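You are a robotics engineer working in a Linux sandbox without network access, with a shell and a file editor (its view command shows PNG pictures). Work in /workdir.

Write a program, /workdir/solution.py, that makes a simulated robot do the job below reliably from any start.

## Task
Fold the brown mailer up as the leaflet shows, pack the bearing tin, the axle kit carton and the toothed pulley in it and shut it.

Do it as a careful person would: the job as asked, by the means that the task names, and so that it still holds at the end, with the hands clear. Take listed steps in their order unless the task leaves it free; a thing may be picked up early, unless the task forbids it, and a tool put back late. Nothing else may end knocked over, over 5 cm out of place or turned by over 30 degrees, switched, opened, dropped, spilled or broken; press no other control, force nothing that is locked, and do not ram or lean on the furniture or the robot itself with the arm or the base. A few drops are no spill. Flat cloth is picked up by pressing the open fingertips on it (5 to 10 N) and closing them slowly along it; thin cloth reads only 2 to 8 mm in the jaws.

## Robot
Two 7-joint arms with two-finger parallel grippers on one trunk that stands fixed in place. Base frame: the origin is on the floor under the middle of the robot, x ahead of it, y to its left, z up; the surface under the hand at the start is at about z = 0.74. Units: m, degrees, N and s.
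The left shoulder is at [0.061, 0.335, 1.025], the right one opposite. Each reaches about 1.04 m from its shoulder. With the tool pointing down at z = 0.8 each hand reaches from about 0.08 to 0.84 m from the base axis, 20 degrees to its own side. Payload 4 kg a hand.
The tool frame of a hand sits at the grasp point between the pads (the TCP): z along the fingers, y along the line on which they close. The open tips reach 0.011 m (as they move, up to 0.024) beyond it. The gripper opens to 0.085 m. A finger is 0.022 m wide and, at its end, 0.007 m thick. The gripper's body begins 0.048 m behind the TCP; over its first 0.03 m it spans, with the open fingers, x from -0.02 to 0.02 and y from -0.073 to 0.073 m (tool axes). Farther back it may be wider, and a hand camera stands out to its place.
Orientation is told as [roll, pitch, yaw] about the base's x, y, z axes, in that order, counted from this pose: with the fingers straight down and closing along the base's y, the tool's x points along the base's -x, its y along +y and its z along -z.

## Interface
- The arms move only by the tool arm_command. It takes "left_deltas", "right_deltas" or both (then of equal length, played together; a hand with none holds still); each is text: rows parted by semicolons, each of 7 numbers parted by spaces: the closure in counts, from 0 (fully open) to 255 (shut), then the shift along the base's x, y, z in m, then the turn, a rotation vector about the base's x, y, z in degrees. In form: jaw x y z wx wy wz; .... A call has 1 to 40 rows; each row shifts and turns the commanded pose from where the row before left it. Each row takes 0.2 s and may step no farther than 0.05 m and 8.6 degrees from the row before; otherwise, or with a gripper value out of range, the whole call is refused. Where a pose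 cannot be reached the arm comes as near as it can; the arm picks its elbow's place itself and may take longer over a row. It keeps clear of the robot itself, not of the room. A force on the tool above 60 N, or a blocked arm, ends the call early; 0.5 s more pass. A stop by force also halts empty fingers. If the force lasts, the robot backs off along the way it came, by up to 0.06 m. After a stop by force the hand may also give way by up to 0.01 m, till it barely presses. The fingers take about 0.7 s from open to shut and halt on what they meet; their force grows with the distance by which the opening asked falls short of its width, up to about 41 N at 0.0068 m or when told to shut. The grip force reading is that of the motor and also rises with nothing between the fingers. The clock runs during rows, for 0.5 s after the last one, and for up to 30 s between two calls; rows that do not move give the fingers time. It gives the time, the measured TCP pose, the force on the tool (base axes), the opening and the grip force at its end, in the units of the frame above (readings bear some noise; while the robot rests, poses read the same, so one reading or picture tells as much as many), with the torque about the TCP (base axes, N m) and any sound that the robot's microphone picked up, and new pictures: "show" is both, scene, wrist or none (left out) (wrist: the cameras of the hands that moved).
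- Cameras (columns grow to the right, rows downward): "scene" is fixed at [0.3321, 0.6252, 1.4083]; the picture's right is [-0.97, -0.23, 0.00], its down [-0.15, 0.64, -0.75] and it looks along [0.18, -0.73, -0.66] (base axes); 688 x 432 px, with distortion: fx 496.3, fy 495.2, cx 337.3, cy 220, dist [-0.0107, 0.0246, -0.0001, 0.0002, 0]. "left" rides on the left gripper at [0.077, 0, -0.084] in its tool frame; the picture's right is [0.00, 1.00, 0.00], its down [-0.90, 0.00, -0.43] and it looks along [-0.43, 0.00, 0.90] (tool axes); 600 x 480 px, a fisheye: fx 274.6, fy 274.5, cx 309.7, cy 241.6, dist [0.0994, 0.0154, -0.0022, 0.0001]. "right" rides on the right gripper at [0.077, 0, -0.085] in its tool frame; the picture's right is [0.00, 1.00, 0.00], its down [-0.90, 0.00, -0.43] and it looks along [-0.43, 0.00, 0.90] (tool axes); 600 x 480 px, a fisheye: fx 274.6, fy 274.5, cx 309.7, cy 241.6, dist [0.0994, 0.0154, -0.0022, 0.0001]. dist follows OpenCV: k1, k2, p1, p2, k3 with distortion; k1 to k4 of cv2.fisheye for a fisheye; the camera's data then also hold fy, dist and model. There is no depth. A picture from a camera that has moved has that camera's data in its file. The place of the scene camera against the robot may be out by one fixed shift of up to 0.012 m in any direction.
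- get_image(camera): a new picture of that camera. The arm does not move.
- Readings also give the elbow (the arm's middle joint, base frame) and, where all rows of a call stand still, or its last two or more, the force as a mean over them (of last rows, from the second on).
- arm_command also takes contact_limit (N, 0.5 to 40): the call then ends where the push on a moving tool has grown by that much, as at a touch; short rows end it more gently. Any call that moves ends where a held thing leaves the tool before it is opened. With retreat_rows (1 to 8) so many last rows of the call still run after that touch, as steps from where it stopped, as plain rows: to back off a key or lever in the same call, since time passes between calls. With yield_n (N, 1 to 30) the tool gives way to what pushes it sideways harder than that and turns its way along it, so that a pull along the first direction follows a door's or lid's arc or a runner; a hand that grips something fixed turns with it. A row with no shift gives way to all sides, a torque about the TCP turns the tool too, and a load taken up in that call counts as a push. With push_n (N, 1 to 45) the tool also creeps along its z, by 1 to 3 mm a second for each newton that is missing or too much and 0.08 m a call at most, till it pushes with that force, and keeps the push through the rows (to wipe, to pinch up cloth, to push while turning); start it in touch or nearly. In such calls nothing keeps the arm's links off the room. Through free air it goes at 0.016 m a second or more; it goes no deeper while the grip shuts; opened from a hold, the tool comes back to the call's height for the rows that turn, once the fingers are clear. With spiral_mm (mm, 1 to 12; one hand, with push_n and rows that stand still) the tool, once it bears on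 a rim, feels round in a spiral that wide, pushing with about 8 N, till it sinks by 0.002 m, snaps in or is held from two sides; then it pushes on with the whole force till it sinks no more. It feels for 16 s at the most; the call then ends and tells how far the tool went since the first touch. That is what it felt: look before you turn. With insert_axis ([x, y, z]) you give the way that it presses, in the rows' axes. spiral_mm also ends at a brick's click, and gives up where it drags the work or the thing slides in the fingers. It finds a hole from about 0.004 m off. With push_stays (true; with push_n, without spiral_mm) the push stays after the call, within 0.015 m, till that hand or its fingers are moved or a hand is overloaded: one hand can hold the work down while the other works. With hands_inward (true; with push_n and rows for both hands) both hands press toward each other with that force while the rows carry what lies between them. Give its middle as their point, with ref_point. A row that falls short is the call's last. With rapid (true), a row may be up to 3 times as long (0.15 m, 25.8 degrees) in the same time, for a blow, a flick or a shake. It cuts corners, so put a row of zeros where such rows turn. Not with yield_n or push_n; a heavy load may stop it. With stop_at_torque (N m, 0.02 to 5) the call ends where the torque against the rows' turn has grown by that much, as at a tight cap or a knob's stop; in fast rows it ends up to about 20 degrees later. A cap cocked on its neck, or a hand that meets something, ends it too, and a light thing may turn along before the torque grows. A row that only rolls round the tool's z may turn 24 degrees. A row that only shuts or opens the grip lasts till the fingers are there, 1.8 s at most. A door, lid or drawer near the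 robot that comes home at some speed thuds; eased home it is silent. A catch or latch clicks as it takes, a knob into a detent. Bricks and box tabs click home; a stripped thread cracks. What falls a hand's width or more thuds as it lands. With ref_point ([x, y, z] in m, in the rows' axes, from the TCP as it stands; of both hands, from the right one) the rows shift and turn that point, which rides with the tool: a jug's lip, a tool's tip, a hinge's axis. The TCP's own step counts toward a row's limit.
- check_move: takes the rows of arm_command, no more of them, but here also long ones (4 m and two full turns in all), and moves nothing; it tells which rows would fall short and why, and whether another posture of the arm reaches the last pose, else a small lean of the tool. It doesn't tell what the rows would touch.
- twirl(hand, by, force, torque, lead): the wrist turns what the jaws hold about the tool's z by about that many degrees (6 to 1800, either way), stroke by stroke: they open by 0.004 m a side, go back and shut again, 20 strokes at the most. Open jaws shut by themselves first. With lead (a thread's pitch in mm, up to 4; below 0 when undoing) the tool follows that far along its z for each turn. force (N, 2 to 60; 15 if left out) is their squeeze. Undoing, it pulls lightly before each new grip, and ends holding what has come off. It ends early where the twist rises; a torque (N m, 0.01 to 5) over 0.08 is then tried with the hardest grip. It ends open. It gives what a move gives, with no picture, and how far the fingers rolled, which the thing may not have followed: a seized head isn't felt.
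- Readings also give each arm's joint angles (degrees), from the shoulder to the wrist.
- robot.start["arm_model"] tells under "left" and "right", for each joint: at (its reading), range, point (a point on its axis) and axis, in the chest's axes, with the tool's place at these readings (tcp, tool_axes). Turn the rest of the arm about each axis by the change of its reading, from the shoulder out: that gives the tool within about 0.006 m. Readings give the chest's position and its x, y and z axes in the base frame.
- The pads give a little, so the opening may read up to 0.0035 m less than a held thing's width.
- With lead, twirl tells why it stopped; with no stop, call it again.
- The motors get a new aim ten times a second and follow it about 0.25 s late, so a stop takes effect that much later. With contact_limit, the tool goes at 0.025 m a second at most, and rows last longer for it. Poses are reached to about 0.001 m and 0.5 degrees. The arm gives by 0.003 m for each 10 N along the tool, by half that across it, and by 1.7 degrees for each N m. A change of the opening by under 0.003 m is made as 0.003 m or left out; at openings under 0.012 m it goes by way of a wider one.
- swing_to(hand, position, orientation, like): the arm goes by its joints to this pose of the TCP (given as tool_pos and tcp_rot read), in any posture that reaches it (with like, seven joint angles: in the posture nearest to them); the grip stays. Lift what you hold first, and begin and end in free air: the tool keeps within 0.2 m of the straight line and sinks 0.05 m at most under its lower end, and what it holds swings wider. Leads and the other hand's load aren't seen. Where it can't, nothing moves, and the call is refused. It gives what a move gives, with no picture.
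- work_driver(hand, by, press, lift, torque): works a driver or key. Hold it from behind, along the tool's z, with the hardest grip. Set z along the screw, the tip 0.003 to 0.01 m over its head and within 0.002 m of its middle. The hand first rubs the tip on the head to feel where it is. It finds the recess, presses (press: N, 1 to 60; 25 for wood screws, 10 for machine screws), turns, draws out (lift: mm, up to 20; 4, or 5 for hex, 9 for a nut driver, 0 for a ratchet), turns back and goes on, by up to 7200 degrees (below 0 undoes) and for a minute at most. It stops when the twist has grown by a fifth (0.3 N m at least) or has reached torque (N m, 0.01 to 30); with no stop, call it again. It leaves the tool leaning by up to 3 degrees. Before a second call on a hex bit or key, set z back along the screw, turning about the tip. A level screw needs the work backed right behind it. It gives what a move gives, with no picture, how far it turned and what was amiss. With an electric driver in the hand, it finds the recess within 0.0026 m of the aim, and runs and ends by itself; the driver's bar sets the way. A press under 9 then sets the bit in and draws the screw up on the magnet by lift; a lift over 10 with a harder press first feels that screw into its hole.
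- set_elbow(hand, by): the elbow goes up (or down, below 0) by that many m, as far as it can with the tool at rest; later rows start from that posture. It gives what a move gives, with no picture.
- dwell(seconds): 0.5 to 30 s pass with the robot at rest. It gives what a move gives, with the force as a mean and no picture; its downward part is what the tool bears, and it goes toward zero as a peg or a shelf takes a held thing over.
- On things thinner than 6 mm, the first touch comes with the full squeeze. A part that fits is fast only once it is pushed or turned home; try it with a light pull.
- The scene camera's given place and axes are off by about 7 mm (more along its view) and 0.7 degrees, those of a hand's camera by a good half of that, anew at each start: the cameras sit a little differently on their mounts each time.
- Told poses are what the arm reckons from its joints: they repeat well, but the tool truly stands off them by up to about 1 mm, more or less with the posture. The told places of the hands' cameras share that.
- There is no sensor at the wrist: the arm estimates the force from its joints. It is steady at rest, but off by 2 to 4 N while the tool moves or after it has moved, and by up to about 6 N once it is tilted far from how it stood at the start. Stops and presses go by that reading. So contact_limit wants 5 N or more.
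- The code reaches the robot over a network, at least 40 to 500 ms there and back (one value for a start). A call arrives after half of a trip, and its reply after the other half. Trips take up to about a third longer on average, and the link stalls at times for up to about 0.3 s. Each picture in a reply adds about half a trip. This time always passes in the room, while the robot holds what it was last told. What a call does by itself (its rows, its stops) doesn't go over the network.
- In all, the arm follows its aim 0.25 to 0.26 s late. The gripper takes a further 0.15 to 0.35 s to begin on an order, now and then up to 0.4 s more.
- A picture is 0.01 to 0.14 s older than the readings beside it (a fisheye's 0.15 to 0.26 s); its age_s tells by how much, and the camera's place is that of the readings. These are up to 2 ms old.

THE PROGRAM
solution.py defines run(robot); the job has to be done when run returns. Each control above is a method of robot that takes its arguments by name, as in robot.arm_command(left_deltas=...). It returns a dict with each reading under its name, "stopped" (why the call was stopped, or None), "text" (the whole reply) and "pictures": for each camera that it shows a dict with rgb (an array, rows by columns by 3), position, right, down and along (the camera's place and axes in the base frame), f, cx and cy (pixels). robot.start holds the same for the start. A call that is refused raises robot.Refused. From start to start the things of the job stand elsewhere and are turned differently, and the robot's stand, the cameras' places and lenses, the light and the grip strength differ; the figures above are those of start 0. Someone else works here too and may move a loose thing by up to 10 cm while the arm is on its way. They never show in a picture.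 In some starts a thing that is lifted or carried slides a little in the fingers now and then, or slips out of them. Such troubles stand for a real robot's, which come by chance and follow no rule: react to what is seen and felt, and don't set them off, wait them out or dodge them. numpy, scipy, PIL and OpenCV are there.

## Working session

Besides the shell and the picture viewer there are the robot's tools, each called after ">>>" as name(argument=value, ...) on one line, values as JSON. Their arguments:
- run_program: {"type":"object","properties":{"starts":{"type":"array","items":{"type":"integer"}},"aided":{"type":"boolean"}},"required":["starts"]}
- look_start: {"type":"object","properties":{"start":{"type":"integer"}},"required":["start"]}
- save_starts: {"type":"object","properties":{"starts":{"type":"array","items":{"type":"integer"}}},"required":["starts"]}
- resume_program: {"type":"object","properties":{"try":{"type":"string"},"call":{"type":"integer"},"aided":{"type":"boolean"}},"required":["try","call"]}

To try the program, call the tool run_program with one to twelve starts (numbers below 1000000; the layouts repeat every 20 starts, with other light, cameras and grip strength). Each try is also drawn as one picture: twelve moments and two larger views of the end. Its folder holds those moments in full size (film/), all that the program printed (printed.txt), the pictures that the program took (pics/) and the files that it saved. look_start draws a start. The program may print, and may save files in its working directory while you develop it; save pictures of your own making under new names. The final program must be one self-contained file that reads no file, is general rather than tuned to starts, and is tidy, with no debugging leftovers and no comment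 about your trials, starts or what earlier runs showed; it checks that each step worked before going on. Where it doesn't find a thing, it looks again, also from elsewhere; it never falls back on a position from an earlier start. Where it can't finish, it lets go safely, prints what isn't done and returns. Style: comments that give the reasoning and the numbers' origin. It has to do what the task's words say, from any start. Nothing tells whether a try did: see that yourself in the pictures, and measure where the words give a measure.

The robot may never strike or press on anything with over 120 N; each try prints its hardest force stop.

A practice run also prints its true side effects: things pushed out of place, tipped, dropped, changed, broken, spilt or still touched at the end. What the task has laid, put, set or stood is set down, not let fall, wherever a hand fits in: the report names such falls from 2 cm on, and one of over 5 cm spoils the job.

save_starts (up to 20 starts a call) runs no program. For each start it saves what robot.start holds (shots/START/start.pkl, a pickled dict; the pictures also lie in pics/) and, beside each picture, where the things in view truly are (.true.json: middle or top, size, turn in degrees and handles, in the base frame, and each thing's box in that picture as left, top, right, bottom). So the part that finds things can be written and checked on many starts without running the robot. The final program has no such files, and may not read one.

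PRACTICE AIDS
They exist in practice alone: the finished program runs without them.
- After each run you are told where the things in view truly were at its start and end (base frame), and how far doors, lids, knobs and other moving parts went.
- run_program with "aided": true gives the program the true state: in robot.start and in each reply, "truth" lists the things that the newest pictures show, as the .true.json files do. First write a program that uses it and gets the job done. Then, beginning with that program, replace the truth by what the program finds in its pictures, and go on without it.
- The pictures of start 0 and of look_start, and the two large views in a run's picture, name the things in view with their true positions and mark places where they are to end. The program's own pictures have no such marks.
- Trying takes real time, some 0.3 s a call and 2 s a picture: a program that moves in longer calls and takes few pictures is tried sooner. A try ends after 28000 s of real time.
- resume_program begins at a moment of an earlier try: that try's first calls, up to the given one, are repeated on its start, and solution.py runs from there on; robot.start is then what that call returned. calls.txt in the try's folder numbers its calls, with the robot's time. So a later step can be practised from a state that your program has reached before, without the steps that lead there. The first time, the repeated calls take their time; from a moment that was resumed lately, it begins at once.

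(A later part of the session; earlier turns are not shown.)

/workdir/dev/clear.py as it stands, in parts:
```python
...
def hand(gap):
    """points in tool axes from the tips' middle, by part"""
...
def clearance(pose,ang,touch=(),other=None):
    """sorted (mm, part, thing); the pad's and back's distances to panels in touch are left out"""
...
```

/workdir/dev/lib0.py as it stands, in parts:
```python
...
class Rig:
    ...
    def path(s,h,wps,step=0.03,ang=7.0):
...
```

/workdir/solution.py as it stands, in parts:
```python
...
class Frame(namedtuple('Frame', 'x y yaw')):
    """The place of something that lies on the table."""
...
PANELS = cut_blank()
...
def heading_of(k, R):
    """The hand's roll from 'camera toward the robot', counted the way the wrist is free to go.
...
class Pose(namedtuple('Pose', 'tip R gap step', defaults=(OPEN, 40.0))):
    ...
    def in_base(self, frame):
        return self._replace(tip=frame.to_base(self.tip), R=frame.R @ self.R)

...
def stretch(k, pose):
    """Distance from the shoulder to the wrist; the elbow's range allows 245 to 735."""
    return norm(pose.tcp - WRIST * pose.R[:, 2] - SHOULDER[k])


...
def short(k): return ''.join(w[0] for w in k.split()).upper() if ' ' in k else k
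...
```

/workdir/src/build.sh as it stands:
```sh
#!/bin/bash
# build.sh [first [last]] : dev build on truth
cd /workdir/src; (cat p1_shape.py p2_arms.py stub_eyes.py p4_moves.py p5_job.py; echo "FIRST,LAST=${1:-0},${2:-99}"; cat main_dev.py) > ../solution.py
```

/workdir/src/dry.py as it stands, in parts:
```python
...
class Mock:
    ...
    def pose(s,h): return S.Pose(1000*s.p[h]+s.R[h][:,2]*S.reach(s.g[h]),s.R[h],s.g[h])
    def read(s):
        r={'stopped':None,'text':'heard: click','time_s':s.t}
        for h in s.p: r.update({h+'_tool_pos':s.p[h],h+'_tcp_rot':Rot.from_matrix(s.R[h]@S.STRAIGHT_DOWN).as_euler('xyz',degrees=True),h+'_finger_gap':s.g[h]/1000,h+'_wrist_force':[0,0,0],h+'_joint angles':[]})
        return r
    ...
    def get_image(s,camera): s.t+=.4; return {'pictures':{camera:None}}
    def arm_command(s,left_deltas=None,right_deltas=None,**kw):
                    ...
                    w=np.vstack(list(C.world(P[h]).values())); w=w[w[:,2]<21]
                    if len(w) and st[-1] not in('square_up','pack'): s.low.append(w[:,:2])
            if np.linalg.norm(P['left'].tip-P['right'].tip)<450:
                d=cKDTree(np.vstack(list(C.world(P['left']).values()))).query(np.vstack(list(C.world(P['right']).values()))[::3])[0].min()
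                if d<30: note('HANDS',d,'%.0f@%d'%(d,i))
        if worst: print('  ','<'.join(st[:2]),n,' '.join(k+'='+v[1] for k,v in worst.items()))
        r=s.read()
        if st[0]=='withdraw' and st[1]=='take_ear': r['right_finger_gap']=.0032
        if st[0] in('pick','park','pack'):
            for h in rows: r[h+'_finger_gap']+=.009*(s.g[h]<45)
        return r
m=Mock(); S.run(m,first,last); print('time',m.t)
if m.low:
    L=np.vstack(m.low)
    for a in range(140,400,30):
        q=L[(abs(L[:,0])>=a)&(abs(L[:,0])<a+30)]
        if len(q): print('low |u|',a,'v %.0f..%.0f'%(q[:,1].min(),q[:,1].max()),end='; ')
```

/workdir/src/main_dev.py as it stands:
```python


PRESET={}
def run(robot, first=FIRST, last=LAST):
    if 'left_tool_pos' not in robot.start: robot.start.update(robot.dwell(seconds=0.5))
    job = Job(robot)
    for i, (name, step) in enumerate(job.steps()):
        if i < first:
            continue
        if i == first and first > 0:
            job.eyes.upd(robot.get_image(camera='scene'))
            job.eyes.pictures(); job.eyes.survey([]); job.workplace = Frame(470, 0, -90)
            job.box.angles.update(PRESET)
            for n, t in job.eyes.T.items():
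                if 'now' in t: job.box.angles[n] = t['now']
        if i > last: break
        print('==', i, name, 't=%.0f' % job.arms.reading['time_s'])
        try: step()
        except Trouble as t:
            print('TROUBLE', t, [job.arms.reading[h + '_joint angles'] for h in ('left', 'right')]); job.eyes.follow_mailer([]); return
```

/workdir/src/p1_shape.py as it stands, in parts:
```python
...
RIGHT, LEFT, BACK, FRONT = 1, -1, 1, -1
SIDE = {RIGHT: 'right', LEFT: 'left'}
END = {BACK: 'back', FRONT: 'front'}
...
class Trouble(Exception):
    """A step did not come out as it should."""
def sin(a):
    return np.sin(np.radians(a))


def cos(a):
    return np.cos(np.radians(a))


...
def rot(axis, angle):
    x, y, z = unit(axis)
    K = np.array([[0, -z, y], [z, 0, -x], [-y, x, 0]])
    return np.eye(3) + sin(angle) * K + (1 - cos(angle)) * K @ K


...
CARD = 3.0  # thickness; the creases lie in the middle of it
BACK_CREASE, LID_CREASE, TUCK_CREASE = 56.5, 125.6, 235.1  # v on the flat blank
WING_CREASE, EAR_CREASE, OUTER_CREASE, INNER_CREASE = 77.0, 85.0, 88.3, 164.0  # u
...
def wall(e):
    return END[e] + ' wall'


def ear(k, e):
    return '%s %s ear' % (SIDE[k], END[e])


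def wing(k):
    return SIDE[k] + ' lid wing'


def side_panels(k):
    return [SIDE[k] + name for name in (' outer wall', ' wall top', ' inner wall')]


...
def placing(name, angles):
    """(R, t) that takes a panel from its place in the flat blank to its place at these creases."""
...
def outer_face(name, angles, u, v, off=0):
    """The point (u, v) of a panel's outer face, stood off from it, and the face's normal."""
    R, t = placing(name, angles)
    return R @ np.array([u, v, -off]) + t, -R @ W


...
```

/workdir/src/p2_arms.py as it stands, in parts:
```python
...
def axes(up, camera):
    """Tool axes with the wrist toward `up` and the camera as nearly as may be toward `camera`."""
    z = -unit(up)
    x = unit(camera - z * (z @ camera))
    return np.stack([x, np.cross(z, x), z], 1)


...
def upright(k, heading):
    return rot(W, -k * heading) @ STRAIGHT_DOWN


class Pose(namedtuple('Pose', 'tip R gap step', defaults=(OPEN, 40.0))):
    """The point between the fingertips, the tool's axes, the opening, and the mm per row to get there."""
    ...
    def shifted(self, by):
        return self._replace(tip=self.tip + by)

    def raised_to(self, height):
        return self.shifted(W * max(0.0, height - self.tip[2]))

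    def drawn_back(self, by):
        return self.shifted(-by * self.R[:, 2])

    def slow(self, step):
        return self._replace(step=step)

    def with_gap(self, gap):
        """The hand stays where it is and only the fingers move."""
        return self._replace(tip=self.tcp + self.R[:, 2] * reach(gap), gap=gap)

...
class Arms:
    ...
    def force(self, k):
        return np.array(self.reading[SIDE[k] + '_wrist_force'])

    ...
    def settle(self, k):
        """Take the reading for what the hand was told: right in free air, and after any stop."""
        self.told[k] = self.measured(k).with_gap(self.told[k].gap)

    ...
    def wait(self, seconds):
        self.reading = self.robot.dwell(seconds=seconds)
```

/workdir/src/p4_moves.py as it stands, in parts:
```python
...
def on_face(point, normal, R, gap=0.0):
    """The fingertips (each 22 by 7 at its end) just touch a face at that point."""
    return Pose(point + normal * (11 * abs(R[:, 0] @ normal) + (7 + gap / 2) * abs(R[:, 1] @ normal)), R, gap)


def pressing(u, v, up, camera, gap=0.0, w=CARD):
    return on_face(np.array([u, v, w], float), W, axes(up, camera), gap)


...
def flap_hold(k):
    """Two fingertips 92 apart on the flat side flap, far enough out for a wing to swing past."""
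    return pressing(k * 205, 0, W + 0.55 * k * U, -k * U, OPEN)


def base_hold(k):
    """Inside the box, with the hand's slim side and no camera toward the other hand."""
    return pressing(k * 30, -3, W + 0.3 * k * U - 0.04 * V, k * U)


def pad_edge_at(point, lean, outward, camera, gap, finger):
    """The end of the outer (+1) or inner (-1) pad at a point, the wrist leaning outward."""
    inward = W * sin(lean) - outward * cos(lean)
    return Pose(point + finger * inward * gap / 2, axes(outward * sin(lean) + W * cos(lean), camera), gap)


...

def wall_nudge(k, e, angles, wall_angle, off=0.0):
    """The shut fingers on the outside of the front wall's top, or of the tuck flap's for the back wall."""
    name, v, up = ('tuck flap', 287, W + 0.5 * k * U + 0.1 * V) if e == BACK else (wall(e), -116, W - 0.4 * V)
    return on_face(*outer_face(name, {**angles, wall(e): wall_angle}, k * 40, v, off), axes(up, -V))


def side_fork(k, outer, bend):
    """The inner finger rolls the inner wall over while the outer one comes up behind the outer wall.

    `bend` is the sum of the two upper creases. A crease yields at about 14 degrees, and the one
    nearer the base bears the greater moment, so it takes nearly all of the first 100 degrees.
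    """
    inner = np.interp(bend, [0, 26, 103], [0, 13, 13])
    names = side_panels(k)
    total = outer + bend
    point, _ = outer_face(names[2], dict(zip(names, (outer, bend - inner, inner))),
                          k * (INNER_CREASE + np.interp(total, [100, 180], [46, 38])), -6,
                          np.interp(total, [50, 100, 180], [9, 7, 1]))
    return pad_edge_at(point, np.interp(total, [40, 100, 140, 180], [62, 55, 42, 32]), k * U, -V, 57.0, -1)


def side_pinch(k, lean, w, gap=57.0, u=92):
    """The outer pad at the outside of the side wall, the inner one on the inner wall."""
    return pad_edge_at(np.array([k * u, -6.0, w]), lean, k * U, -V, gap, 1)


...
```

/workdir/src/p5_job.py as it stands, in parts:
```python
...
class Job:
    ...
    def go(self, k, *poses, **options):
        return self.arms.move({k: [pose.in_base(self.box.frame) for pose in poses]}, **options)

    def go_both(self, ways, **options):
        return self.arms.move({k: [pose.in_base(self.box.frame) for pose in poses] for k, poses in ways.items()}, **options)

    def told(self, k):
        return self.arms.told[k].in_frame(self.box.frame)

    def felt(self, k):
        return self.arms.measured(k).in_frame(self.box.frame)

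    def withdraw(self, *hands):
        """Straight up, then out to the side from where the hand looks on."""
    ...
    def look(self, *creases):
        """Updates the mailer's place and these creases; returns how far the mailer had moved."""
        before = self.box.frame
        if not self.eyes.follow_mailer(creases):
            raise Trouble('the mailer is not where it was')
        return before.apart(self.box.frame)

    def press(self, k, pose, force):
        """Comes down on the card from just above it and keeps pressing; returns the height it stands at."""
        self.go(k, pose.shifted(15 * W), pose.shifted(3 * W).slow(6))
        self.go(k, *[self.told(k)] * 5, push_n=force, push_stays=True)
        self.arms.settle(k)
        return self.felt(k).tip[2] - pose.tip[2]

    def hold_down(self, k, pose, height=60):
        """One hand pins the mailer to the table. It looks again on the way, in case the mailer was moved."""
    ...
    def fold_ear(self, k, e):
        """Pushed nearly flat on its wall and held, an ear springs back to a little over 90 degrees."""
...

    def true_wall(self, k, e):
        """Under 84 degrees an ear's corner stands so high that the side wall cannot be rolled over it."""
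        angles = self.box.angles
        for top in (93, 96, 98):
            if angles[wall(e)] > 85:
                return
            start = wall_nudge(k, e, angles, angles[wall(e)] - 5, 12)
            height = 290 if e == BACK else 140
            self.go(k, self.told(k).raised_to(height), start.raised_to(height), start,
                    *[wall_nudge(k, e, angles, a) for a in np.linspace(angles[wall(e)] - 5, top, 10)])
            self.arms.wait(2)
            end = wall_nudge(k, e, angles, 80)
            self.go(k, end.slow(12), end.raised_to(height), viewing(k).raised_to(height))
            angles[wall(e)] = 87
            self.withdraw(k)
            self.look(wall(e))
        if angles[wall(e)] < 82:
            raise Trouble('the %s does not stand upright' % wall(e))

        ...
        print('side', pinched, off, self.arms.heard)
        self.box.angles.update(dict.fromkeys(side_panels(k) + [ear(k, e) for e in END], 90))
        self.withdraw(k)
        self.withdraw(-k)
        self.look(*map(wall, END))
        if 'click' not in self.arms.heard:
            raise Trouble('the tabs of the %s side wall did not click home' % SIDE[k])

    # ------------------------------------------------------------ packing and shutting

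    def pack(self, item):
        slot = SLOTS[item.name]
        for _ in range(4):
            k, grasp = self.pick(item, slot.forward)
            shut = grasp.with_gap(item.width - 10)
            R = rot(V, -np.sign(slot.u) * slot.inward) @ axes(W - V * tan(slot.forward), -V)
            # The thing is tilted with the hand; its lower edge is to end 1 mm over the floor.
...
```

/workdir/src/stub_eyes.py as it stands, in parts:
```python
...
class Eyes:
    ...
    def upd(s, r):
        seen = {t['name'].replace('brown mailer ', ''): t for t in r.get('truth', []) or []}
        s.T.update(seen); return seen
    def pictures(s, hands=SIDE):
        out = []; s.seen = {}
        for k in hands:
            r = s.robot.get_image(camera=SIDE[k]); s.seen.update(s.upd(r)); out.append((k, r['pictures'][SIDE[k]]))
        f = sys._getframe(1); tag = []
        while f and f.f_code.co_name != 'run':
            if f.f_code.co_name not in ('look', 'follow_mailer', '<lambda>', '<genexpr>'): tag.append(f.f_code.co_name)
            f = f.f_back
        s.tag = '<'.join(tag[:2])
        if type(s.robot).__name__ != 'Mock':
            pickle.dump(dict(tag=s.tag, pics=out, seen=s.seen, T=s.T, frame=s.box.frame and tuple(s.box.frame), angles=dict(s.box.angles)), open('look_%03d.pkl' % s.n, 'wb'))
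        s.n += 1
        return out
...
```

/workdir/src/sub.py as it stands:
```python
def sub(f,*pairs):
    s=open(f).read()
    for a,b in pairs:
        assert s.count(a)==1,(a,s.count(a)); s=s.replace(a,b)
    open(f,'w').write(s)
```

```bash
cd /workdir; cat dev/moves.py | head -90; grep -n "def side" -A42 dev/job.py; grep -n "def lift" -A22 dev/job.py; head -40 runs/020_start10/printed.txt
```

```text
from geom import *
def on_face(point,n,R,gap=0):
    return np.array(point,float)+n*(11*abs(R[:,0]@n)+(7+gap/2)*abs(R[:,1]@n)),R,gap
def shift(pose,d,gap=None): return pose[0]+d,pose[1],pose[2] if gap is None else gap
def drawn(pose,d,gap=None): return shift(pose,-d*pose[1][:,2],gap)
def press_pose(uv,up,cam,gap,w=3): return on_face([*uv,w],Z,aim(up,cam),gap)
def lift_pose(hinge,out,L,cam,a,dr=0,dw=0,gap=36,press=5.5,deep=12):
    lam=np.interp(a,[0,10],[8,20]); t=out*sd(lam)+Z*cd(lam); m=Z*sd(lam)-out*cd(lam)
    d=out*cd(a)+Z*sd(a); n=out*sd(a)-Z*cd(a); H=np.array([*hinge,1.5])
    if a<70: P=H+(L-np.interp(a,[20,45],[press,0])+dr)*d+1.5*n-t*np.interp(a,[30,70],[0,deep])
    else: P=H+(L-deep+dr)*d+1.5*n
    return P+m*gap/2+Z*dw,aim(t,cam),gap
def ear_grip(s,e,wall,ear,gap=0,off=0):
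    R,t=place('%s %s ear'%(SIDE[s],END[e]),{END[e]+' wall':wall,'%s %s ear'%(SIDE[s],END[e]):ear})
    i=26 if e>0 else 16
    up=s*U*cd(i)+e*V*sd(i)
    return R@np.array([s*104,e*(96 if e>0 else 101),1.5+off])+t,R@aim(up,e*V),gap
def ear_angle(wall): return np.interp(wall,[0,88,110,146],[80,0,-5,-25])
def wall_press(s,e,wall,off=0):
    R,t=place(END[e]+' wall',{END[e]+' wall':wall})
    return on_face(R@np.array([s*25,e*114,-off])+t,-R@Z,aim(Z+s*U*0.2+e*V*0.2,-s*U))
def ear_push(s,e,ear,wall=80,off=0,r=24):
    R,t=place('%s %s ear'%(SIDE[s],END[e]),{END[e]+' wall':wall,'%s %s ear'%(SIDE[s],END[e]):ear})
    K=[-10,20,45,65,90,130,170]
    out=np.interp(ear,K,[62,62,58,48,34,15,0] if e>0 else [20,20,20,20,20,12,0])
    mid=np.interp(ear,K,[-14,-8,3,10,14,17,20] if e>0 else [-24,-20,-10,-4,2,7,9])
    A=aim(Z+s*U*np.tan(np.radians(out))-e*V*np.tan(np.radians(mid))/cd(out),-V)
    rho=np.interp(ear,[45,90],[41,36])
    return on_face(R@np.array([s*(85+rho),e*(56.5+r),-off])+t,-R@Z,A)
def flap_hold(s): return press_pose((-s*195,0),Z-0.45*s*U,s*U,85)
def side_angles(s,outer,bend):
    inner=np.interp(bend,[0,26,103,180],[0,13,13,90])
    return {SIDE[s]+' outer wall':outer,SIDE[s]+' wall top':bend-inner,SIDE[s]+' inner wall':inner}
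def side_point(s,outer,bend,rho,off=0):
    R,t=place(SIDE[s]+' inner wall',side_angles(s,outer,bend)); return R@np.array([s*(164+rho),-6,-off])+t
def finger_at(point,lean,out,cam,gap,which):
    """inner (which=-1) or outer (+1) finger's pad edge at point"""
    return point+which*(Z*sd(lean)-out*cd(lean))*gap/2,aim(out*sd(lean)+Z*cd(lean),cam),gap
def side_lift(s,a,dr=0,dw=0): return lift_pose((s*88.3,-6),s*U,141.7,-V,a,dr,dw)
def side_over(s,outer,bend,off=0): return finger_at(side_point(s,outer,bend,54,off),20,s*U,-V,36,1)
def fork1(s,outer,bend,off=0): return finger_at(side_point(s,outer,bend,np.interp(outer+bend,[100,180],[46,38]),off+np.interp(bend+outer,[50,100,180],[9,7,1])),np.interp(bend+outer,[40,100,140,180],[62,55,42,32]),s*U,-V,57,-1)
def fork2(s,lean,w,gap=57,u=92): return finger_at(np.array([s*u,-6,w]),lean,s*U,-V,gap,1)
def side_hold(s): return press_pose((-s*30,-4),Z-s*U*0.3-V*0.04,-s*U,0)
def nudge(k,e,wall,off=0):
    R,t=place(END[e]+' wall',{END[e]+' wall':wall})
    if e>0: return on_face(R@np.array([k*40,287,-off])+t,-R@Z,aim(Z+k*U*0.5+V*0.1,-V))
    return on_face(R@np.array([k*40,-116,-off])+t,-R@Z,aim(Z-V*0.4,-V))
def finger_on(point,n,R,gap,toward):
    """pose in which the end of the finger that lies toward `toward` touches a face (normal n) at point"""
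    y=R[:,1]*np.sign(R[:,1]@toward); z=R[:,2]
    stand=11*abs(R[:,0]@n)+max(-(a*y+b*z)@n for a,b in ((-3.5,0),(3.5,0),(8.5,-8)))
    return point+n*stand-y*(gap/2+3.5),R,gap
def wall_pinch(k,gap=0,w=45): return np.array([k*85.,-22,w]),aim(Z+0.1*k*U-0.05*V,-V),gap
def wing_axes(k,ang): return place('lid',ang)[0]@aim(k*U*cd(15)+V*sd(15),V)
def wing_push(k,ang,wing,off=0,gap=60):
    R,t=place(SIDE[k]+' lid wing',{**ang,SIDE[k]+' lid wing':wing})
    return finger_on(R@np.array([k*(77+48),125.6+60,-off])+t,-R@Z,wing_axes(k,ang),gap,place('lid',ang)[0]@Z)
def lid_grip(k,ang,gap=0,dw=0,u=55):
    R,t=place('lid',ang); return R@np.array([k*u,125.6+70,3+dw])+t,wing_axes(k,ang),gap
def tuck_push(k,ang,tuck,q=35,off=0):
    R,t=place('tuck flap',{**ang,'tuck flap':tuck})
    lean=np.interp(tuck+ang['lid'],[60,180],[0,28])
    return on_face(R@np.array([k*15,235.1+q,-off])+t,-R@Z,aim(Z+0.25*k*U-V*np.tan(np.radians(lean)),-V))
def lid_press(k,ang,off=0):
    R,t=place('lid',ang); return on_face(R@np.array([k*10,220,-off])+t,-R@Z,aim(Z+0.25*k*U-V*0.1,-V))
72:    def side(s,k):
73-        h,o=SIDE[k],SIDE[-k]; H=side_hold(k)
74-        at=lambda a,dr=0,dw=0:side_lift(k,a,dr,dw)
75-        s.go(**{o:s.over(o,H),h:s.over(h,at(0,12))}); s.hold(o,H); s.engage(h,at)
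76-        for rng in ((1,2,4,6,9,12),(16,20,25,30,36,43),(50,57,64,72,80,90)):
77-            s.go(**{h:[at(a) for a in rng]},tag='lift'); s.look('',(h,),False)
78-        s.go(**{h:[at(a) for a in (82,74,66,58,50)]+[at(42,6),at(36,25),shift(at(36,25),k*70*U)]}); s.look('roof',(h,),False)
79-        s.go(**{h:[drawn(fork1(k,40,0),45)]*2+[fork1(k,40,0)]})
80-        for seq in (((40,2),(47,5),(54,8),(61,10),(68,12),(75,13),(82,14),(89,15)),((90,25),(90,35),(90,45),(90,55),(90,65)),((90,75),(90,83),(90,90))):
81-            s.go(**{h:[fork1(k,a,b) for a,b in seq]},tag='fork1'); s.look('',(h,),False)
82-        s.go(**{h:[fork2(k,l,w) for l,w in ((32,46),(24,44),(16,42),(8,39),(0,36))]},tag='fork2'); s.look('',(h,),False)
83-        for g,w,u in ((42,33,92),(30,30,92),(20,30,91),(12,30,90),(0,30,85)):
84-            s.go(**{h:[fork2(k,0,w,g,u)]*3},tag='pinch%d'%g); s.look('',(h,),False)
85-        s.go(**{h:[fork2(k,0,30,36,103)]*3+[fork2(k,0,100,36,103)]}); s.look('open',(h,),False)
86-        s.seat(k)
87-        s.unhold(o,120); s.look('done')
88-    def seat(s,k):
89-        h=SIDE[k]; P=press_pose((k*84,-6),Z+0.1*k*U,-V,0,w=73)
90-        s.go(**{h:[shift(P,25*Z)]*3}); s.hold(h,P,15); print('top at',s.at(h,True)[0]); s.look('seat',(h,),False); s.unhold(h,60)
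91-    def lidang(s): return {k:s.g.T[k]['now'] for k in ('back wall','lid')}
92-    def wing(s,k,A):
93-        h=SIDE[k]; p=wing_push(k,A,0,16)
94-        s.go(**{h:s.over(h,drawn(p,60),200)+[drawn(p,60),p]},tag='behind'); s.look('',(h,),False)
95-        for rng in (range(0,46,9),range(54,91,9),range(99,136,9)):
96-            s.go(**{h:[wing_push(k,A,w) for w in rng]},tag='wing'); s.look('',(h,),False)
97-        s.go(**{h:[lid_grip(k,A,g,dw,u)+(4,) for g,dw,u in ((48,0,46),(36,0,48),(24,0,52),(14,0,55),(0,0,55),(0,0,55),(0,0,55))]},tag='pinch'); s.look('',(h,),False)
hold t=320.4 | l e=[0.0 0.0 0.0] 0.0d F=[-4.1, 5.8, 20.2] g=0.0855 | r e=[-0.3 0.0 0.2] 0.1d F=[-0.8, 0.7, -0.3] g=0.0000
push t=326.2 | l e=[0.3 -0.2 0.0] 0.1d F=[-3.0, 4.5, 19.8] g=0.0855 | r e=[-0.3 -0.6 0.0] 0.3d F=[-1.0, 0.4, -2.3] g=0.0000
top BW=69 FW=92 LBE=-6 LFE=-8 LIW=1 RBE=93 RFE=95 | M ([0.459, 0.01, 0.742], -84.0, 0)
rest BW=69 FW=87 LBE=-6 LFE=-8 LIW=1 RBE=93 RFE=95 | M ([0.459, 0.01, 0.742], -84.0, 0)
push t=337.0 | l e=[0.5 -0.4 0.0] 0.1d F=[-2.6, 4.1, 19.7] g=0.0855 | r e=[0.4 -1.0 -0.2] 0.3d F=[2.0, -0.1, 0.1] g=0.0000
top BW=92 FW=87 LBE=-6 LFE=-8 LIW=1 LWT=-1 lid=1 | M ([0.459, 0.01, 0.742], -84.0, 0)
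rest BW=85 FW=87 LBE=-6 LFE=-8 LIW=1 LWT=-1 lid=1 | M ([0.459, 0.01, 0.742], -84.0, 0)
 BW=85 FW=87 LBE=-6 LFE=-8 LIW=1 LWT=-1 lid=1 | M ([0.459, 0.009, 0.742], -84.0, 0)
hold t=356.2 | l e=[0.0 0.0 0.0] 0.0d F=[-4.7, 3.7, 20.7] g=0.0000 | r e=[0.2 -1.4 -0.3] 0.2d F=[1.2, 1.0, -0.8] g=0.0360
edge t=359.7 | l e=[0.1 0.0 0.1] 0.2d F=[-3.4, 2.4, 18.4] g=0.0000 | r e=[0.9 -4.9 1.2] 0.6d F=[0.0, -7.5, 6.8] g=0.0372
lift t=361.7 | l e=[0.2 0.0 0.1] 0.1d F=[-3.3, 2.5, 18.3] g=0.0000 | r e=[0.6 -3.4 -0.8] 0.5d F=[-1.8, -3.7, -0.8] g=0.0368
 BW=85 FW=87 LBE=-6 LFE=-8 LWT=-1 lid=1 RFE=95 RIW=7 ROW=4 RWT=8 | M ([0.46, 0.009, 0.741], -84.0, 0)
lift t=364.1 | l e=[0.2 -0.1 0.0] 0.1d F=[-3.0, 3.6, 19.9] g=0.0000 | r e=[0.0 -1.2 -0.2] 0.3d F=[0.1, -2.6, -0.5] g=0.0364
 BW=85 FW=87 LBE=-6 LFE=-8 LWT=-1 lid=1 RIW=10 ROW=32 RWT=11 | M ([0.46, 0.009, 0.741], -84.0, 0)
lift t=366.6 | l e=[0.3 -0.1 0.0] 0.2d F=[-3.0, 3.3, 20.4] g=0.0000 | r e=[0.1 -0.8 -0.8] 0.2d F=[-0.7, -3.0, 0.5] g=0.0360
 BW=85 FW=87 LBE=-6 LFE=-8 LWT=-1 lid=1 RIW=6 ROW=83 RWT=7 | M ([0.46, 0.009, 0.741], -84.0, 0)
over t=369.9 | l e=[0.4 0.2 0.0] 0.9d F=[-3.0, 5.0, 19.4] g=0.0000 | r e=[2.3 -4.7 5.9] 0.8d F=[1.5, -9.8, 14.7] g=0.0368
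 BW=85 FW=87 LBE=-6 LFE=-8 lid=1 RFE=95 RIW=13 ROW=90 RWT=57 | M ([0.46, 0.009, 0.741], -84.0, 0)
roof BW=85 FW=87 LBE=-6 LFE=-8 LWT=-1 lid=1 RIW=1 ROW=46 RWT=27 | M ([0.46, 0.009, 0.741], -84.0, 0)
fork1 t=378.3 | l e=[0.7 -0.3 0.0] 0.4d F=[-3.1, 3.1, 18.7] g=0.0000 | r e=[1.4 0.8 11.8] 0.6d F=[-3.5, -4.7, 26.7] g=0.0664
 BW=84 FW=87 LBE=-6 LFE=-8 RBE=93 RFE=95 RIW=1 ROW=86 RWT=27 | M ([0.46, 0.009, 0.741], -84.0, 0)
fork2 t=381.2 | l e=[0.8 -0.2 0.0] 0.5d F=[-3.6, 3.0, 18.7] g=0.0000 | r e=[1.2 0.3 6.9] 0.7d F=[-1.4, -2.0, 12.8] g=0.0709
 BW=84 FW=87 LBE=-6 LFE=-8 RBE=93 RFE=95 RIW=14 ROW=84 RWT=62 | M ([0.46, 0.009, 0.741], -84.0, 0)
pinch42 t=383.0 | l e=[0.8 -0.3 0.0] 0.4d F=[-3.3, 3.0, 18.8] g=0.0000 | r e=[1.3 -0.1 6.3] 0.8d F=[1.1, 0.0, 12.9] g=0.0712
 BW=84 FW=87 LBE=-6 LFE=-8 RBE=93 RFE=95 RIW=14 ROW=79 RWT=68 | M ([0.46, 0.009, 0.741], -84.0, 0)
pinch30 t=384.8 | l e=[0.8 -0.3 0.0] 0.5d F=[-3.3, 3.1, 18.8] g=0.0000 | r e=[1.2 -1.1 6.2] 0.9d F=[-0.7, -3.1, 12.9] g=0.0712
 BW=84 FW=87 LBE=-6 LFE=-8 RBE=93 RFE=95 RIW=14 ROW=73 RWT=75 | M ([0.46, 0.009, 0.741], -84.0, 0)
pinch20 t=386.5 | l e=[0.9 -0.4 0.0] 0.4d F=[-3.4, 3.0, 18.9] g=0.0000 | r e=[1.5 -1.2 4.2] 0.7d F=[0.9, -3.0, 9.7] g=0.0709
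 BW=84 FW=87 LBE=-6 LFE=-8 RBE=93 RFE=95 RIW=14 ROW=69 RWT=78 | M ([0.46, 0.009, 0.741], -84.0, 0)
pinch12 t=388.3 | l e=[0.9 -0.4 0.0] 0.4d F=[-3.3, 3.0, 18.8] g=0.0000 | r e=[1.4 -0.5 3.2] 0.7d F=[0.8, -2.5, 6.9] g=0.0709
 BW=84 FW=87 LBE=-6 LFE=-8 RBE=93 RFE=95 RIW=14 ROW=67 RWT=80 | M ([0.46, 0.009, 0.741], -84.0, 0)
pinch0 t=390.1 | l e=[0.9 -0.4 0.0] 0.4d F=[-3.3, 3.1, 18.9] g=0.0000 | r e=[1.5 -0.6 3.1] 0.7d F=[0.2, -2.0, 5.5] g=0.0709
 BW=84 FW=87 LBE=-6 LFE=-8 RBE=93 RFE=95 RIW=14 ROW=66 RWT=81 | M ([0.46, 0.009, 0.741], -84.0, 0)
  stopped: stopped in row 6 (right hand): the held thing left the tool; the commanded pose is now the
done BW=84 FW=86 lid=1 RBE=93 RFE=95 RIW=2 ROW=48 RWT=46 | M ([0.459, 0.009, 0.741], -84.0, 0)
```

```bash
cd /workdir/src
python - <<'EOF'
from sub import sub
import re
s=open('p4_moves.py').read()
a=s.index('def base_hold'); b=s.index('def pad_edge_at')
s=s[:a]+'''def front_grip(k, wall_angle, gap=0.0):
    """The fingers astride the front wall beside its notch, with no camera toward the other hand."""
    R, t = placing(wall(FRONT), {wall(FRONT): wall_angle})
    return Pose(R @ np.array([k * 30, -102, CARD / 2]) + t, R @ axes(0.3 * k * U - V, k * U), gap)


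def tipping(k, pose, angle):
    """The pose turned with the box as that is tipped onto its bottom edge on side k."""
    R, edge = rot(V, k * angle), k * OUTER_CREASE * U
    return pose._replace(tip=edge + R @ (pose.tip - edge), R=R @ pose.R)


'''+s[b:]
a=s.index('def side_lift'); b=s.index('def ear_grip')
s=s[:a]+s[b:]
a=s.index('def wall_nudge'); b=s.index('def side_fork')
s=s[:a]+'''def back_nudge(k, wall_angle, off=0.0):
    """The shut fingers on the outside of the back wall; they come from the side, under the lid's wing."""
    face = outer_face(wall(BACK), {wall(BACK): wall_angle}, k * 68, BACK_CREASE + 52, off)
    return on_face(*face, axes(0.8 * k * U + 0.42 * V + 0.55 * W, -V))


def side_scoop(k):
    """The shut fingers 12 mm under the end of a side flap that has been tipped 40 mm off the table."""
    return Pose(np.array([k * 214.0, -6, 11]), axes(k * U * sin(50) + W * cos(50), -V), 0.0)


'''+s[b:]
open('p4_moves.py','w').write(s)
s=open('p5_job.py').read()
a=s.index('    def true_wall'); b=s.index('    # ------------------------------------------------------------ packing and shutting')
s=s[:a]+'''    def true_back_wall(self, k):
        """Under 84 degrees an ear's corner stands so high that a side wall cannot be rolled over it."""
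        angles = self.box.angles
        for top in (94, 97, 100):
            if angles[wall(BACK)] > 84:
                return
            first = angles[wall(BACK)] - 4
            start = back_nudge(k, first, 8)
            beside = start.drawn_back(130)
            self.go(k, beside.raised_to(160), beside, start.slow(25), *[back_nudge(k, a) for a in np.linspace(first, top, 8)])
            self.arms.wait(2)
            print('nudge', self.felt(k).tip - self.told(k).tip, self.arms.force(k))
            end = back_nudge(k, 80)
            self.go(k, end.slow(8), end.drawn_back(130))
            angles[wall(BACK)] = 87
            self.withdraw(k)
            self.look(wall(BACK))
        if angles[wall(BACK)] < 82:
            raise Trouble('the back wall does not stand upright')

    def fold_ears(self, k):
        self.hold_down(-k, flap_hold(-k))
        for e in END:
            self.look(wall(e))
            self.fold_ear(k, e)
        if k == LEFT:
            self.true_back_wall(k)
        self.withdraw(-k)

    def take_front_wall(self, k):
        """Grips the front wall as it leans and sets it upright."""
        angles = self.box.angles
        for _ in range(4):
            ready = front_grip(k, angles[wall(FRONT)], 34)
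            self.go(k, ready.drawn_back(60).raised_to(140), *[ready.drawn_back(60)] * 2)
            self.arms.settle(k)
            if self.look() > 4:
                continue
            self.go(k, ready.slow(20), *[front_grip(k, angles[wall(FRONT)])] * 3)
            if CARD / 2 < self.arms.gap(k) < 2 * CARD:
                self.go(k, *[front_grip(k, a) for a in np.linspace(angles[wall(FRONT)], 90, 5)])
                angles[wall(FRONT)] = 90
                return
            self.go(k, ready, ready, ready.drawn_back(60))
            self.withdraw(k)
            self.look(wall(FRONT))
        raise Trouble('the front wall could not be gripped')

    def roll_side(self, k):
        """Raises an outer side wall, rolls the inner one over the ears and presses its tabs into the slots."""
        self.look(*map(wall, END))
        self.take_front_wall(-k)
        self.look()
        hold, scoop = front_grip(-k, 90), side_scoop(k)
        # Tipped by 8.5 degrees, the box lifts the far end of the flap by 45 mm.
        self.go_both({-k: [tipping(-k, hold, a) for a in np.linspace(1, 8.5, 5)],
                      k: [scoop.drawn_back(55).raised_to(130), scoop.drawn_back(55)]})
        self.look()
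        self.go(k, scoop.slow(10), scoop)
        self.look()
        self.go_both({-k: [tipping(-k, hold, a) for a in (6, 4, 2, 0)] + [hold.shifted(-2 * W)],
                      k: [side_fork(k, 40, 0).with_gap(0).slow(6)]})
        self.look()
        self.go(k, *[side_fork(k, 40, 0)] * 4)
        self.look()
        self.go(k, *[side_fork(k, a, b) for a, b in zip(range(40, 90, 7), (2, 5, 8, 10, 12, 13, 14, 15))],
                *[side_fork(k, 90, b) for b in (25, 35, 45, 55, 65, 75, 83, 90)],
                *[side_pinch(k, lean, w) for lean, w in ((32, 46), (24, 44), (16, 42), (9, 39))])
        self.look()
        self.arms.heard = ''
        for lean, gap, w, u in ((5, 44, 34, 92), (0, 30, 30, 92), (0, 20, 30, 91), (0, 12, 30, 90), (0, 0, 30, 85)):
            self.go(k, *[side_pinch(k, lean, w, gap, u)] * 2)
        pinched = self.arms.gap(k)
        top = pressing(k * 84, -6, W + 0.1 * k * U, -V, w=73)
        self.go(k, *[side_pinch(k, 0, 30, 36, 103)] * 2, side_pinch(k, 0, 100, 36, 103), *[top.shifted(25 * W)] * 2)
        off = self.press(k, top, 18)
        print('side', pinched, off, self.arms.heard)
        self.box.angles.update(dict.fromkeys(side_panels(k) + [ear(k, e) for e in END], 90))
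        self.withdraw(k)
        self.go(-k, hold, *[front_grip(-k, 90, 30)] * 2)
        self.withdraw(-k)
        self.look(*map(wall, END))
        if 'click' not in self.arms.heard:
            raise Trouble('the tabs of the %s side wall did not click home' % SIDE[k])

'''+s[b:]
open('p5_job.py','w').write(s)
sub('stub_eyes.py',("        f = sys._getframe(1); tag = []\n","        if len(hands) > 1: r = s.robot.get_image(camera='scene'); s.seen.update(s.upd(r)); out.append((0, r['pictures']['scene']))\n        f = sys._getframe(1); tag = []\n"))
sub('main_dev.py',("        if i > last: break\n","        if i == first and first == 6 and job.box.angles[wall(BACK)] < 84:\n            job.hold_down(RIGHT, flap_hold(RIGHT)); job.true_back_wall(LEFT); job.withdraw(RIGHT)\n        if i > last: break\n"))
sub('dry.py',("        if st[0] in('pick'","        if st[0]=='take_front_wall':\n            for h in rows: r[h+'_finger_gap']=max(r[h+'_finger_gap'],.0032)\n        if st[0] in('pick'"),
 ("m=Mock(); S.run","m=Mock()\nif first>=6:\n    for x in m.start['truth']:\n        if x['name']=='brown mailer': x['centre']=[.47,0,.74]; x['yaw']=-90\n        elif 'now' in x: x['now']=95 if 'ear' in x['name'] else 71 if x['name'].endswith(('back wall','front wall')) else 0\nS.run"))
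EOF
./build.sh 6; time python dry.py 10 6 7
```

```text
   true_back_wall 25 l stretch=706 l LLW=-1/link@17
nudge [0. 0. 0.] [0 0 0]Traceback (most recent call last):
  File "/workdir/src/dry.py", line 63, in <module>
    S.run(m,first,last); print('time',m.t)
    ~~~~~^^^^^^^^^^^^^^
  File "/workdir/solution.py", line 1085, in run
    job.hold_down(RIGHT, flap_hold(RIGHT)); job.true_back_wall(LEFT); job.withdraw(RIGHT)
                                                                      ~~~~~~~~~~~~^^^^^^^
  File "/workdir/solution.py", line 617, in withdraw
    self.go_both(ways)
    ~~~~~~~~~~~~^^^^^^
  File "/workdir/solution.py", line 600, in go_both
    return self.arms.move({k: [pose.in_base(self.box.frame) for pose in poses] for k, poses in ways.items()}, **options)
           ~~~~~~~~~~~~~~^^^^^^^^^^^^^^^^^^^^^^^^^^^^^^^^^^^^^^^^^^^^^^^^^^^^^^^^^^^^^^^^^^^^^^^^^^^^^^^^^^^^^^^^^^^^^^^
  File "/workdir/solution.py", line 306, in move
    self.reading = self.robot.arm_command(**deltas, **options)
                   ~~~~~~~~~~~~~~~~~~~~~~^^^^^^^^^^^^^^^^^^^^^
  File "/workdir/src/dry.py", line 52, in arm_command
    if st[0]=='withdraw' and st[1]=='take_ear': r['right_finger_gap']=.0032
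                             ~~^^^
IndexError: list index out of range

real	0m5.387s
user	0m5.234s
sys	0m0.129s
```

```bash
cd /workdir/src; sed -i "s/st\[0\]=='withdraw' and st\[1\]=='take_ear'/st[:2]==['withdraw','take_ear']/" dry.py; cat > /tmp/n.py <<'EOF'
import sys; sys.path[:0]=['/workdir','/workdir/dev']
import numpy as np, solution as S, clear as C
from solution import *
k=-1
for u,h in ((68,52),(72,45),(74,40)):
  for up in ((.8,.42,.55),(.8,.5,.4),(.85,.42,.35),(.8,.55,.45),(.85,.5,.3)):
   for cam in (-V,W,V):
    out=[]
    for a in (66,75,85,96):
        ang={n:0 for n in PANELS}; ang.update({'back wall':a,'front wall':80,'lid':0}); ang.update({ear(kk,e):95 for kk in SIDE for e in END})
        p=on_face(*outer_face(wall(BACK),ang,k*u,BACK_CREASE+h),axes(np.array([k*up[0],up[1],up[2]]),cam))
        c=[x for x in C.clearance(p,ang) if x[1] not in('pad','back')][0]; out.append('%.0f/%s/%s'%(c[0],c[1],S.short(c[2])))
    pb=p.in_base(Frame(470,0,-90))
    print(u,h,up,cam,out,round(stretch(k,pb)),round(stretch(k,pb.drawn_back(100))),round(heading_of(k,pb.R)))
EOF
python /tmp/n.py
```

```text
68 52 (0.8, 0.42, 0.55) [-0. -1. -0.] ['-2/link/LLW', '1/link/LLW', '51/link/TF', '59/link/LWT'] 607 647 -12
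68 52 (0.8, 0.42, 0.55) [0. 0. 1.] ['-2/palm/LLW', '-2/foll/LLW', '-1/foll/LLW', '-0/foll/LLW'] 605 645 62
68 52 (0.8, 0.42, 0.55) [0. 1. 0.] ['-2/link/LLW', '1/link/LLW', '51/link/TF', '59/link/LWT'] 607 647 168
68 52 (0.8, 0.5, 0.4) [-0. -1. -0.] ['1/foll/LLW', '28/link/table', '32/link/table', '34/link/table'] 642 690 -18
68 52 (0.8, 0.5, 0.4) [0. 0. 1.] ['-1/cam/LLW', '-0/cam/LLW', '4/foll/LLW', '39/box/table'] 640 687 58
68 52 (0.8, 0.5, 0.4) [0. 1. 0.] ['1/foll/LLW', '28/link/table', '32/link/table', '34/link/table'] 642 690 162
68 52 (0.85, 0.42, 0.35) [-0. -1. -0.] ['-2/foll/LLW', '4/foll/LLW', '27/link/table', '29/link/table'] 622 664 -17
68 52 (0.85, 0.42, 0.35) [0. 0. 1.] ['-1/cam/LLW', '-1/cam/LLW', '3/foll/LLW', '5/foll/LLW'] 618 661 64
68 52 (0.85, 0.42, 0.35) [0. 1. 0.] ['-2/foll/LLW', '4/foll/LLW', '27/link/table', '29/link/table'] 622 664 163
68 52 (0.8, 0.55, 0.45) [-0. -1. -0.] ['2/foll/LLW', '32/link/table', '36/link/table', '38/link/table'] 649 698 -18
68 52 (0.8, 0.55, 0.45) [0. 0. 1.] ['-1/cam/LLW', '0/cam/LLW', '4/foll/LLW', '43/box/table'] 647 696 55
68 52 (0.8, 0.55, 0.45) [0. 1. 0.] ['2/foll/LLW', '32/link/table', '36/link/table', '38/link/table'] 649 698 162
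68 52 (0.85, 0.5, 0.3) [-0. -1. -0.] ['2/foll/LLW', '17/link/table', '21/link/table', '23/link/table'] 648 696 -21
68 52 (0.85, 0.5, 0.3) [0. 0. 1.] ['-1/cam/LLW', '3/cam/LLW', '26/box/table', '27/box/table'] 644 693 60
68 52 (0.85, 0.5, 0.3) [0. 1. 0.] ['2/foll/LLW', '17/link/table', '21/link/table', '23/link/table'] 648 696 159
72 45 (0.8, 0.42, 0.55) [-0. -1. -0.] ['-2/link/LLW', '1/link/LLW', '6/link/LLW', '52/link/LWT'] 609 648 -12
72 45 (0.8, 0.42, 0.55) [0. 0. 1.] ['-1/cam/LLW', '-1/cam/LLW', '3/cam/LLW', '5/foll/LLW'] 606 646 62
72 45 (0.8, 0.42, 0.55) [0. 1. 0.] ['-2/link/LLW', '1/link/LLW', '6/link/LLW', '52/link/LWT'] 609 648 168
72 45 (0.8, 0.5, 0.4) [-0. -1. -0.] ['1/foll/LLW', '7/foll/LLW', '25/link/table', '28/link/table'] 644 692 -18
72 45 (0.8, 0.5, 0.4) [0. 0. 1.] ['-1/cam/LLW', '-1/cam/LLW', '10/foll/LLW', '32/box/table'] 641 689 58
72 45 (0.8, 0.5, 0.4) [0. 1. 0.] ['1/foll/LLW', '7/foll/LLW', '25/link/table', '28/link/table'] 644 692 162
72 45 (0.85, 0.42, 0.35) [-0. -1. -0.] ['-2/foll/LLW', '4/foll/LLW', '9/foll/LLW', '22/link/table'] 624 667 -17
72 45 (0.85, 0.42, 0.35) [0. 0. 1.] ['-1/cam/LLW', '-2/cam/LLW', '9/foll/LLW', '11/foll/LLW'] 620 663 64
72 45 (0.85, 0.42, 0.35) [0. 1. 0.] ['-2/foll/LLW', '4/foll/LLW', '9/foll/LLW', '22/link/table'] 624 667 163
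72 45 (0.8, 0.55, 0.45) [-0. -1. -0.] ['2/foll/LLW', '7/foll/LLW', '29/link/table', '31/link/table'] 651 700 -18
72 45 (0.8, 0.55, 0.45) [0. 0. 1.] ['-1/cam/LLW', '-1/cam/LLW', '9/foll/LLW', '36/box/table'] 649 698 55
72 45 (0.8, 0.55, 0.45) [0. 1. 0.] ['2/foll/LLW', '7/foll/LLW', '29/link/table', '31/link/table'] 651 700 162
72 45 (0.85, 0.5, 0.3) [-0. -1. -0.] ['2/foll/LLW', '8/foll/LLW', '14/link/table', '16/link/table'] 650 698 -21
72 45 (0.85, 0.5, 0.3) [0. 0. 1.] ['-1/cam/LLW', '1/cam/LLW', '12/foll/LLW', '20/box/table'] 646 695 60
72 45 (0.85, 0.5, 0.3) [0. 1. 0.] ['2/foll/LLW', '8/foll/LLW', '14/link/table', '16/link/table'] 650 698 159
74 40 (0.8, 0.42, 0.55) [-0. -1. -0.] ['-2/link/LLW', '2/foll/LLW', '8/foll/LLW', '13/foll/LLW'] 610 649 -12
74 40 (0.8, 0.42, 0.55) [0. 0. 1.] ['-1/cam/LLW', '-1/cam/LLW', '1/cam/LLW', '9/foll/LLW'] 607 647 62
74 40 (0.8, 0.42, 0.55) [0. 1. 0.] ['-2/link/LLW', '2/foll/LLW', '8/foll/LLW', '13/foll/LLW'] 610 649 168
74 40 (0.8, 0.5, 0.4) [-0. -1. -0.] ['1/foll/LLW', '7/foll/LLW', '12/foll/LLW', '22/link/table'] 645 693 -18
74 40 (0.8, 0.5, 0.4) [0. 0. 1.] ['-1/cam/LLW', '-1/cam/LLW', '12/cam/LLW', '15/foll/LLW'] 643 690 58
74 40 (0.8, 0.5, 0.4) [0. 1. 0.] ['1/foll/LLW', '7/foll/LLW', '12/foll/LLW', '22/link/table'] 645 693 162
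74 40 (0.85, 0.42, 0.35) [-0. -1. -0.] ['2/foll/LLW', '5/foll/LLW', '11/foll/LLW', '17/link/table'] 625 668 -17
74 40 (0.85, 0.42, 0.35) [0. 0. 1.] ['-1/cam/LLW', '-2/cam/LLW', '9/cam/LLW', '15/foll/LLW'] 622 665 64
74 40 (0.85, 0.42, 0.35) [0. 1. 0.] ['2/foll/LLW', '5/foll/LLW', '11/foll/LLW', '17/link/table'] 625 668 163
74 40 (0.8, 0.55, 0.45) [-0. -1. -0.] ['2/foll/LLW', '8/foll/LLW', '12/foll/LLW', '26/link/table'] 652 701 -18
74 40 (0.8, 0.55, 0.45) [0. 0. 1.] ['-1/cam/LLW', '-1/cam/LLW', '12/cam/LLW', '15/foll/LLW'] 650 699 55
74 40 (0.8, 0.55, 0.45) [0. 1. 0.] ['2/foll/LLW', '8/foll/LLW', '12/foll/LLW', '26/link/table'] 652 701 162
74 40 (0.85, 0.5, 0.3) [-0. -1. -0.] ['1/link/table', '5/link/table', '9/link/table', '11/link/table'] 651 700 -21
74 40 (0.85, 0.5, 0.3) [0. 0. 1.] ['-1/cam/LLW', '-0/cam/LLW', '14/box/table', '15/box/table'] 648 696 60
74 40 (0.85, 0.5, 0.3) [0. 1. 0.] ['1/link/table', '5/link/table', '9/link/table', '11/link/table'] 651 700 159
```

```bash
cd /workdir/src; python - <<'EOF'
from sub import sub
sub('p4_moves.py',("axes(0.8 * k * U + 0.42 * V + 0.55 * W, -V))","axes(0.8 * k * U + 0.55 * V + 0.45 * W, V))"))
sub('p5_job.py',("beside = start.drawn_back(130)","beside = start.shifted(110 * k * U + 10 * W)"),
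 ("self.go(k, end.slow(8), end.drawn_back(130))","self.go(k, end.slow(8), beside.slow(30))"))
EOF
./build.sh 6; time python dry.py 10 6 11
```

```text
   true_back_wall 40 l stretch=703 l table=-36/link@33 l LLW=-2/cam@34 l lid=0/foll@33
nudge [-0.   -0.01  0.01] [0 0 0]
   true_back_wall 7 l table=-26/link@6 l stretch=700
   withdraw<true_back_wall 19 l stretch=704 l table=-1/link@0
== 6 roll the right side wall in t=33
   take_front_wall<roll_side 32 l stretch=108 l table=-62/link@30
   take_front_wall<roll_side 6 l table=-62/link@0
   take_front_wall<roll_side 13 l table=-58/link@0 l stretch=227
   roll_side 21 HANDS=26@20
   roll_side 2 HANDS=30@0
   roll_side 2 r RFE=-1/foll@0
side 0.0 3.0047917165773583  click click click click click click click click
== 7 roll the left side wall in t=94
   roll_side 21 HANDS=27@20
   roll_side 2 l LFE=-1/foll@0
side 0.0 3.0078065131295375  click click click click click click click click
== 8 pack the axle kit carton t=154
== 9 pack the bearing tin t=180
   pack 20 l FW=6/cam@19
   pack 8 l FW=6/cam@0
== 10 pack the toothed pulley t=207
== 11 shut the lid t=232
   fold_wing<shut 24 l LLW=-1/palm@22
   fold_wing<shut 8 l LLW=-1/palm@2
wing gap 0.0
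   fold_wing<shut 24 r RLW=-1/palm@22
   fold_wing<shut 8 r RLW=-1/palm@2
   shut 15 r RLW=-1/palm@0
   close_lid<shut 30 r TF=-2/foll@22
   close_lid<shut 6 r TF=-2/box@5
   close_lid<shut 11 l LOW=6/foll@0 l LWT=6/foll@0
   close_lid<shut 8 r TF=-2/foll@7 r lid=-2/link@7
lid [ 10.   -34.01  80.25] [0 0 0]  click click click click click
   close_lid<shut 5 r TF=-2/foll@0 r lid=-2/link@0
lid [ 10.   -34.01  80.25] [0 0 0]  click click click click click
time 324.99999999999955
low |u| 140 v -493..266; low |u| 170 v -482..284; low |u| 200 v -55..281; low |u| 230 v -21..281; low |u| 260 v -21..281; low |u| 290 v -16..281; low |u| 320 v 187..249; 
real	0m39.642s
user	0m39.433s
sys	0m0.396s
```

```bash
cd /workdir/src; python - <<'EOF'
s=open('dry.py').read()
s=s.replace("        elif 'now' in x: x['now']=95 if 'ear' in x['name'] else 71 if x['name'].endswith(('back wall','front wall')) else 0\n","    S.PRESET.update({n:95 for n in S.PANELS if 'ear' in n}); S.PRESET.update({'back wall':71,'front wall':74})\n    if first>=8: S.PRESET.update({n:90 for n in S.PANELS if 'ear' in n or 'wall' in n})\n")
open('dry.py','w').write(s)
EOF
time python dry.py 10 6 7
```

```text
   true_back_wall 40 l LLW=-2/link@35 l LBE=-2/foll@39
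nudge [-0.  0.  0.] [0 0 0]
   true_back_wall 6 l LBE=-2/foll@0 l LLW=-2/link@0
== 6 roll the right side wall in t=31
   roll_side 21 HANDS=26@20
   roll_side 2 HANDS=30@0
side 0.0 3.0047917165773583  click click click click click click click click
== 7 roll the left side wall in t=90
   roll_side 21 HANDS=27@20
side 0.0 3.0068075544281214  click click click click click click click click
time 150.40000000000015
low |u| 170 v -52..52; low |u| 200 v -55..55; low |u| 230 v -21..9; low |u| 260 v -21..9; low |u| 290 v -16..4; 
real	0m17.763s
user	0m17.709s
sys	0m0.168s
```

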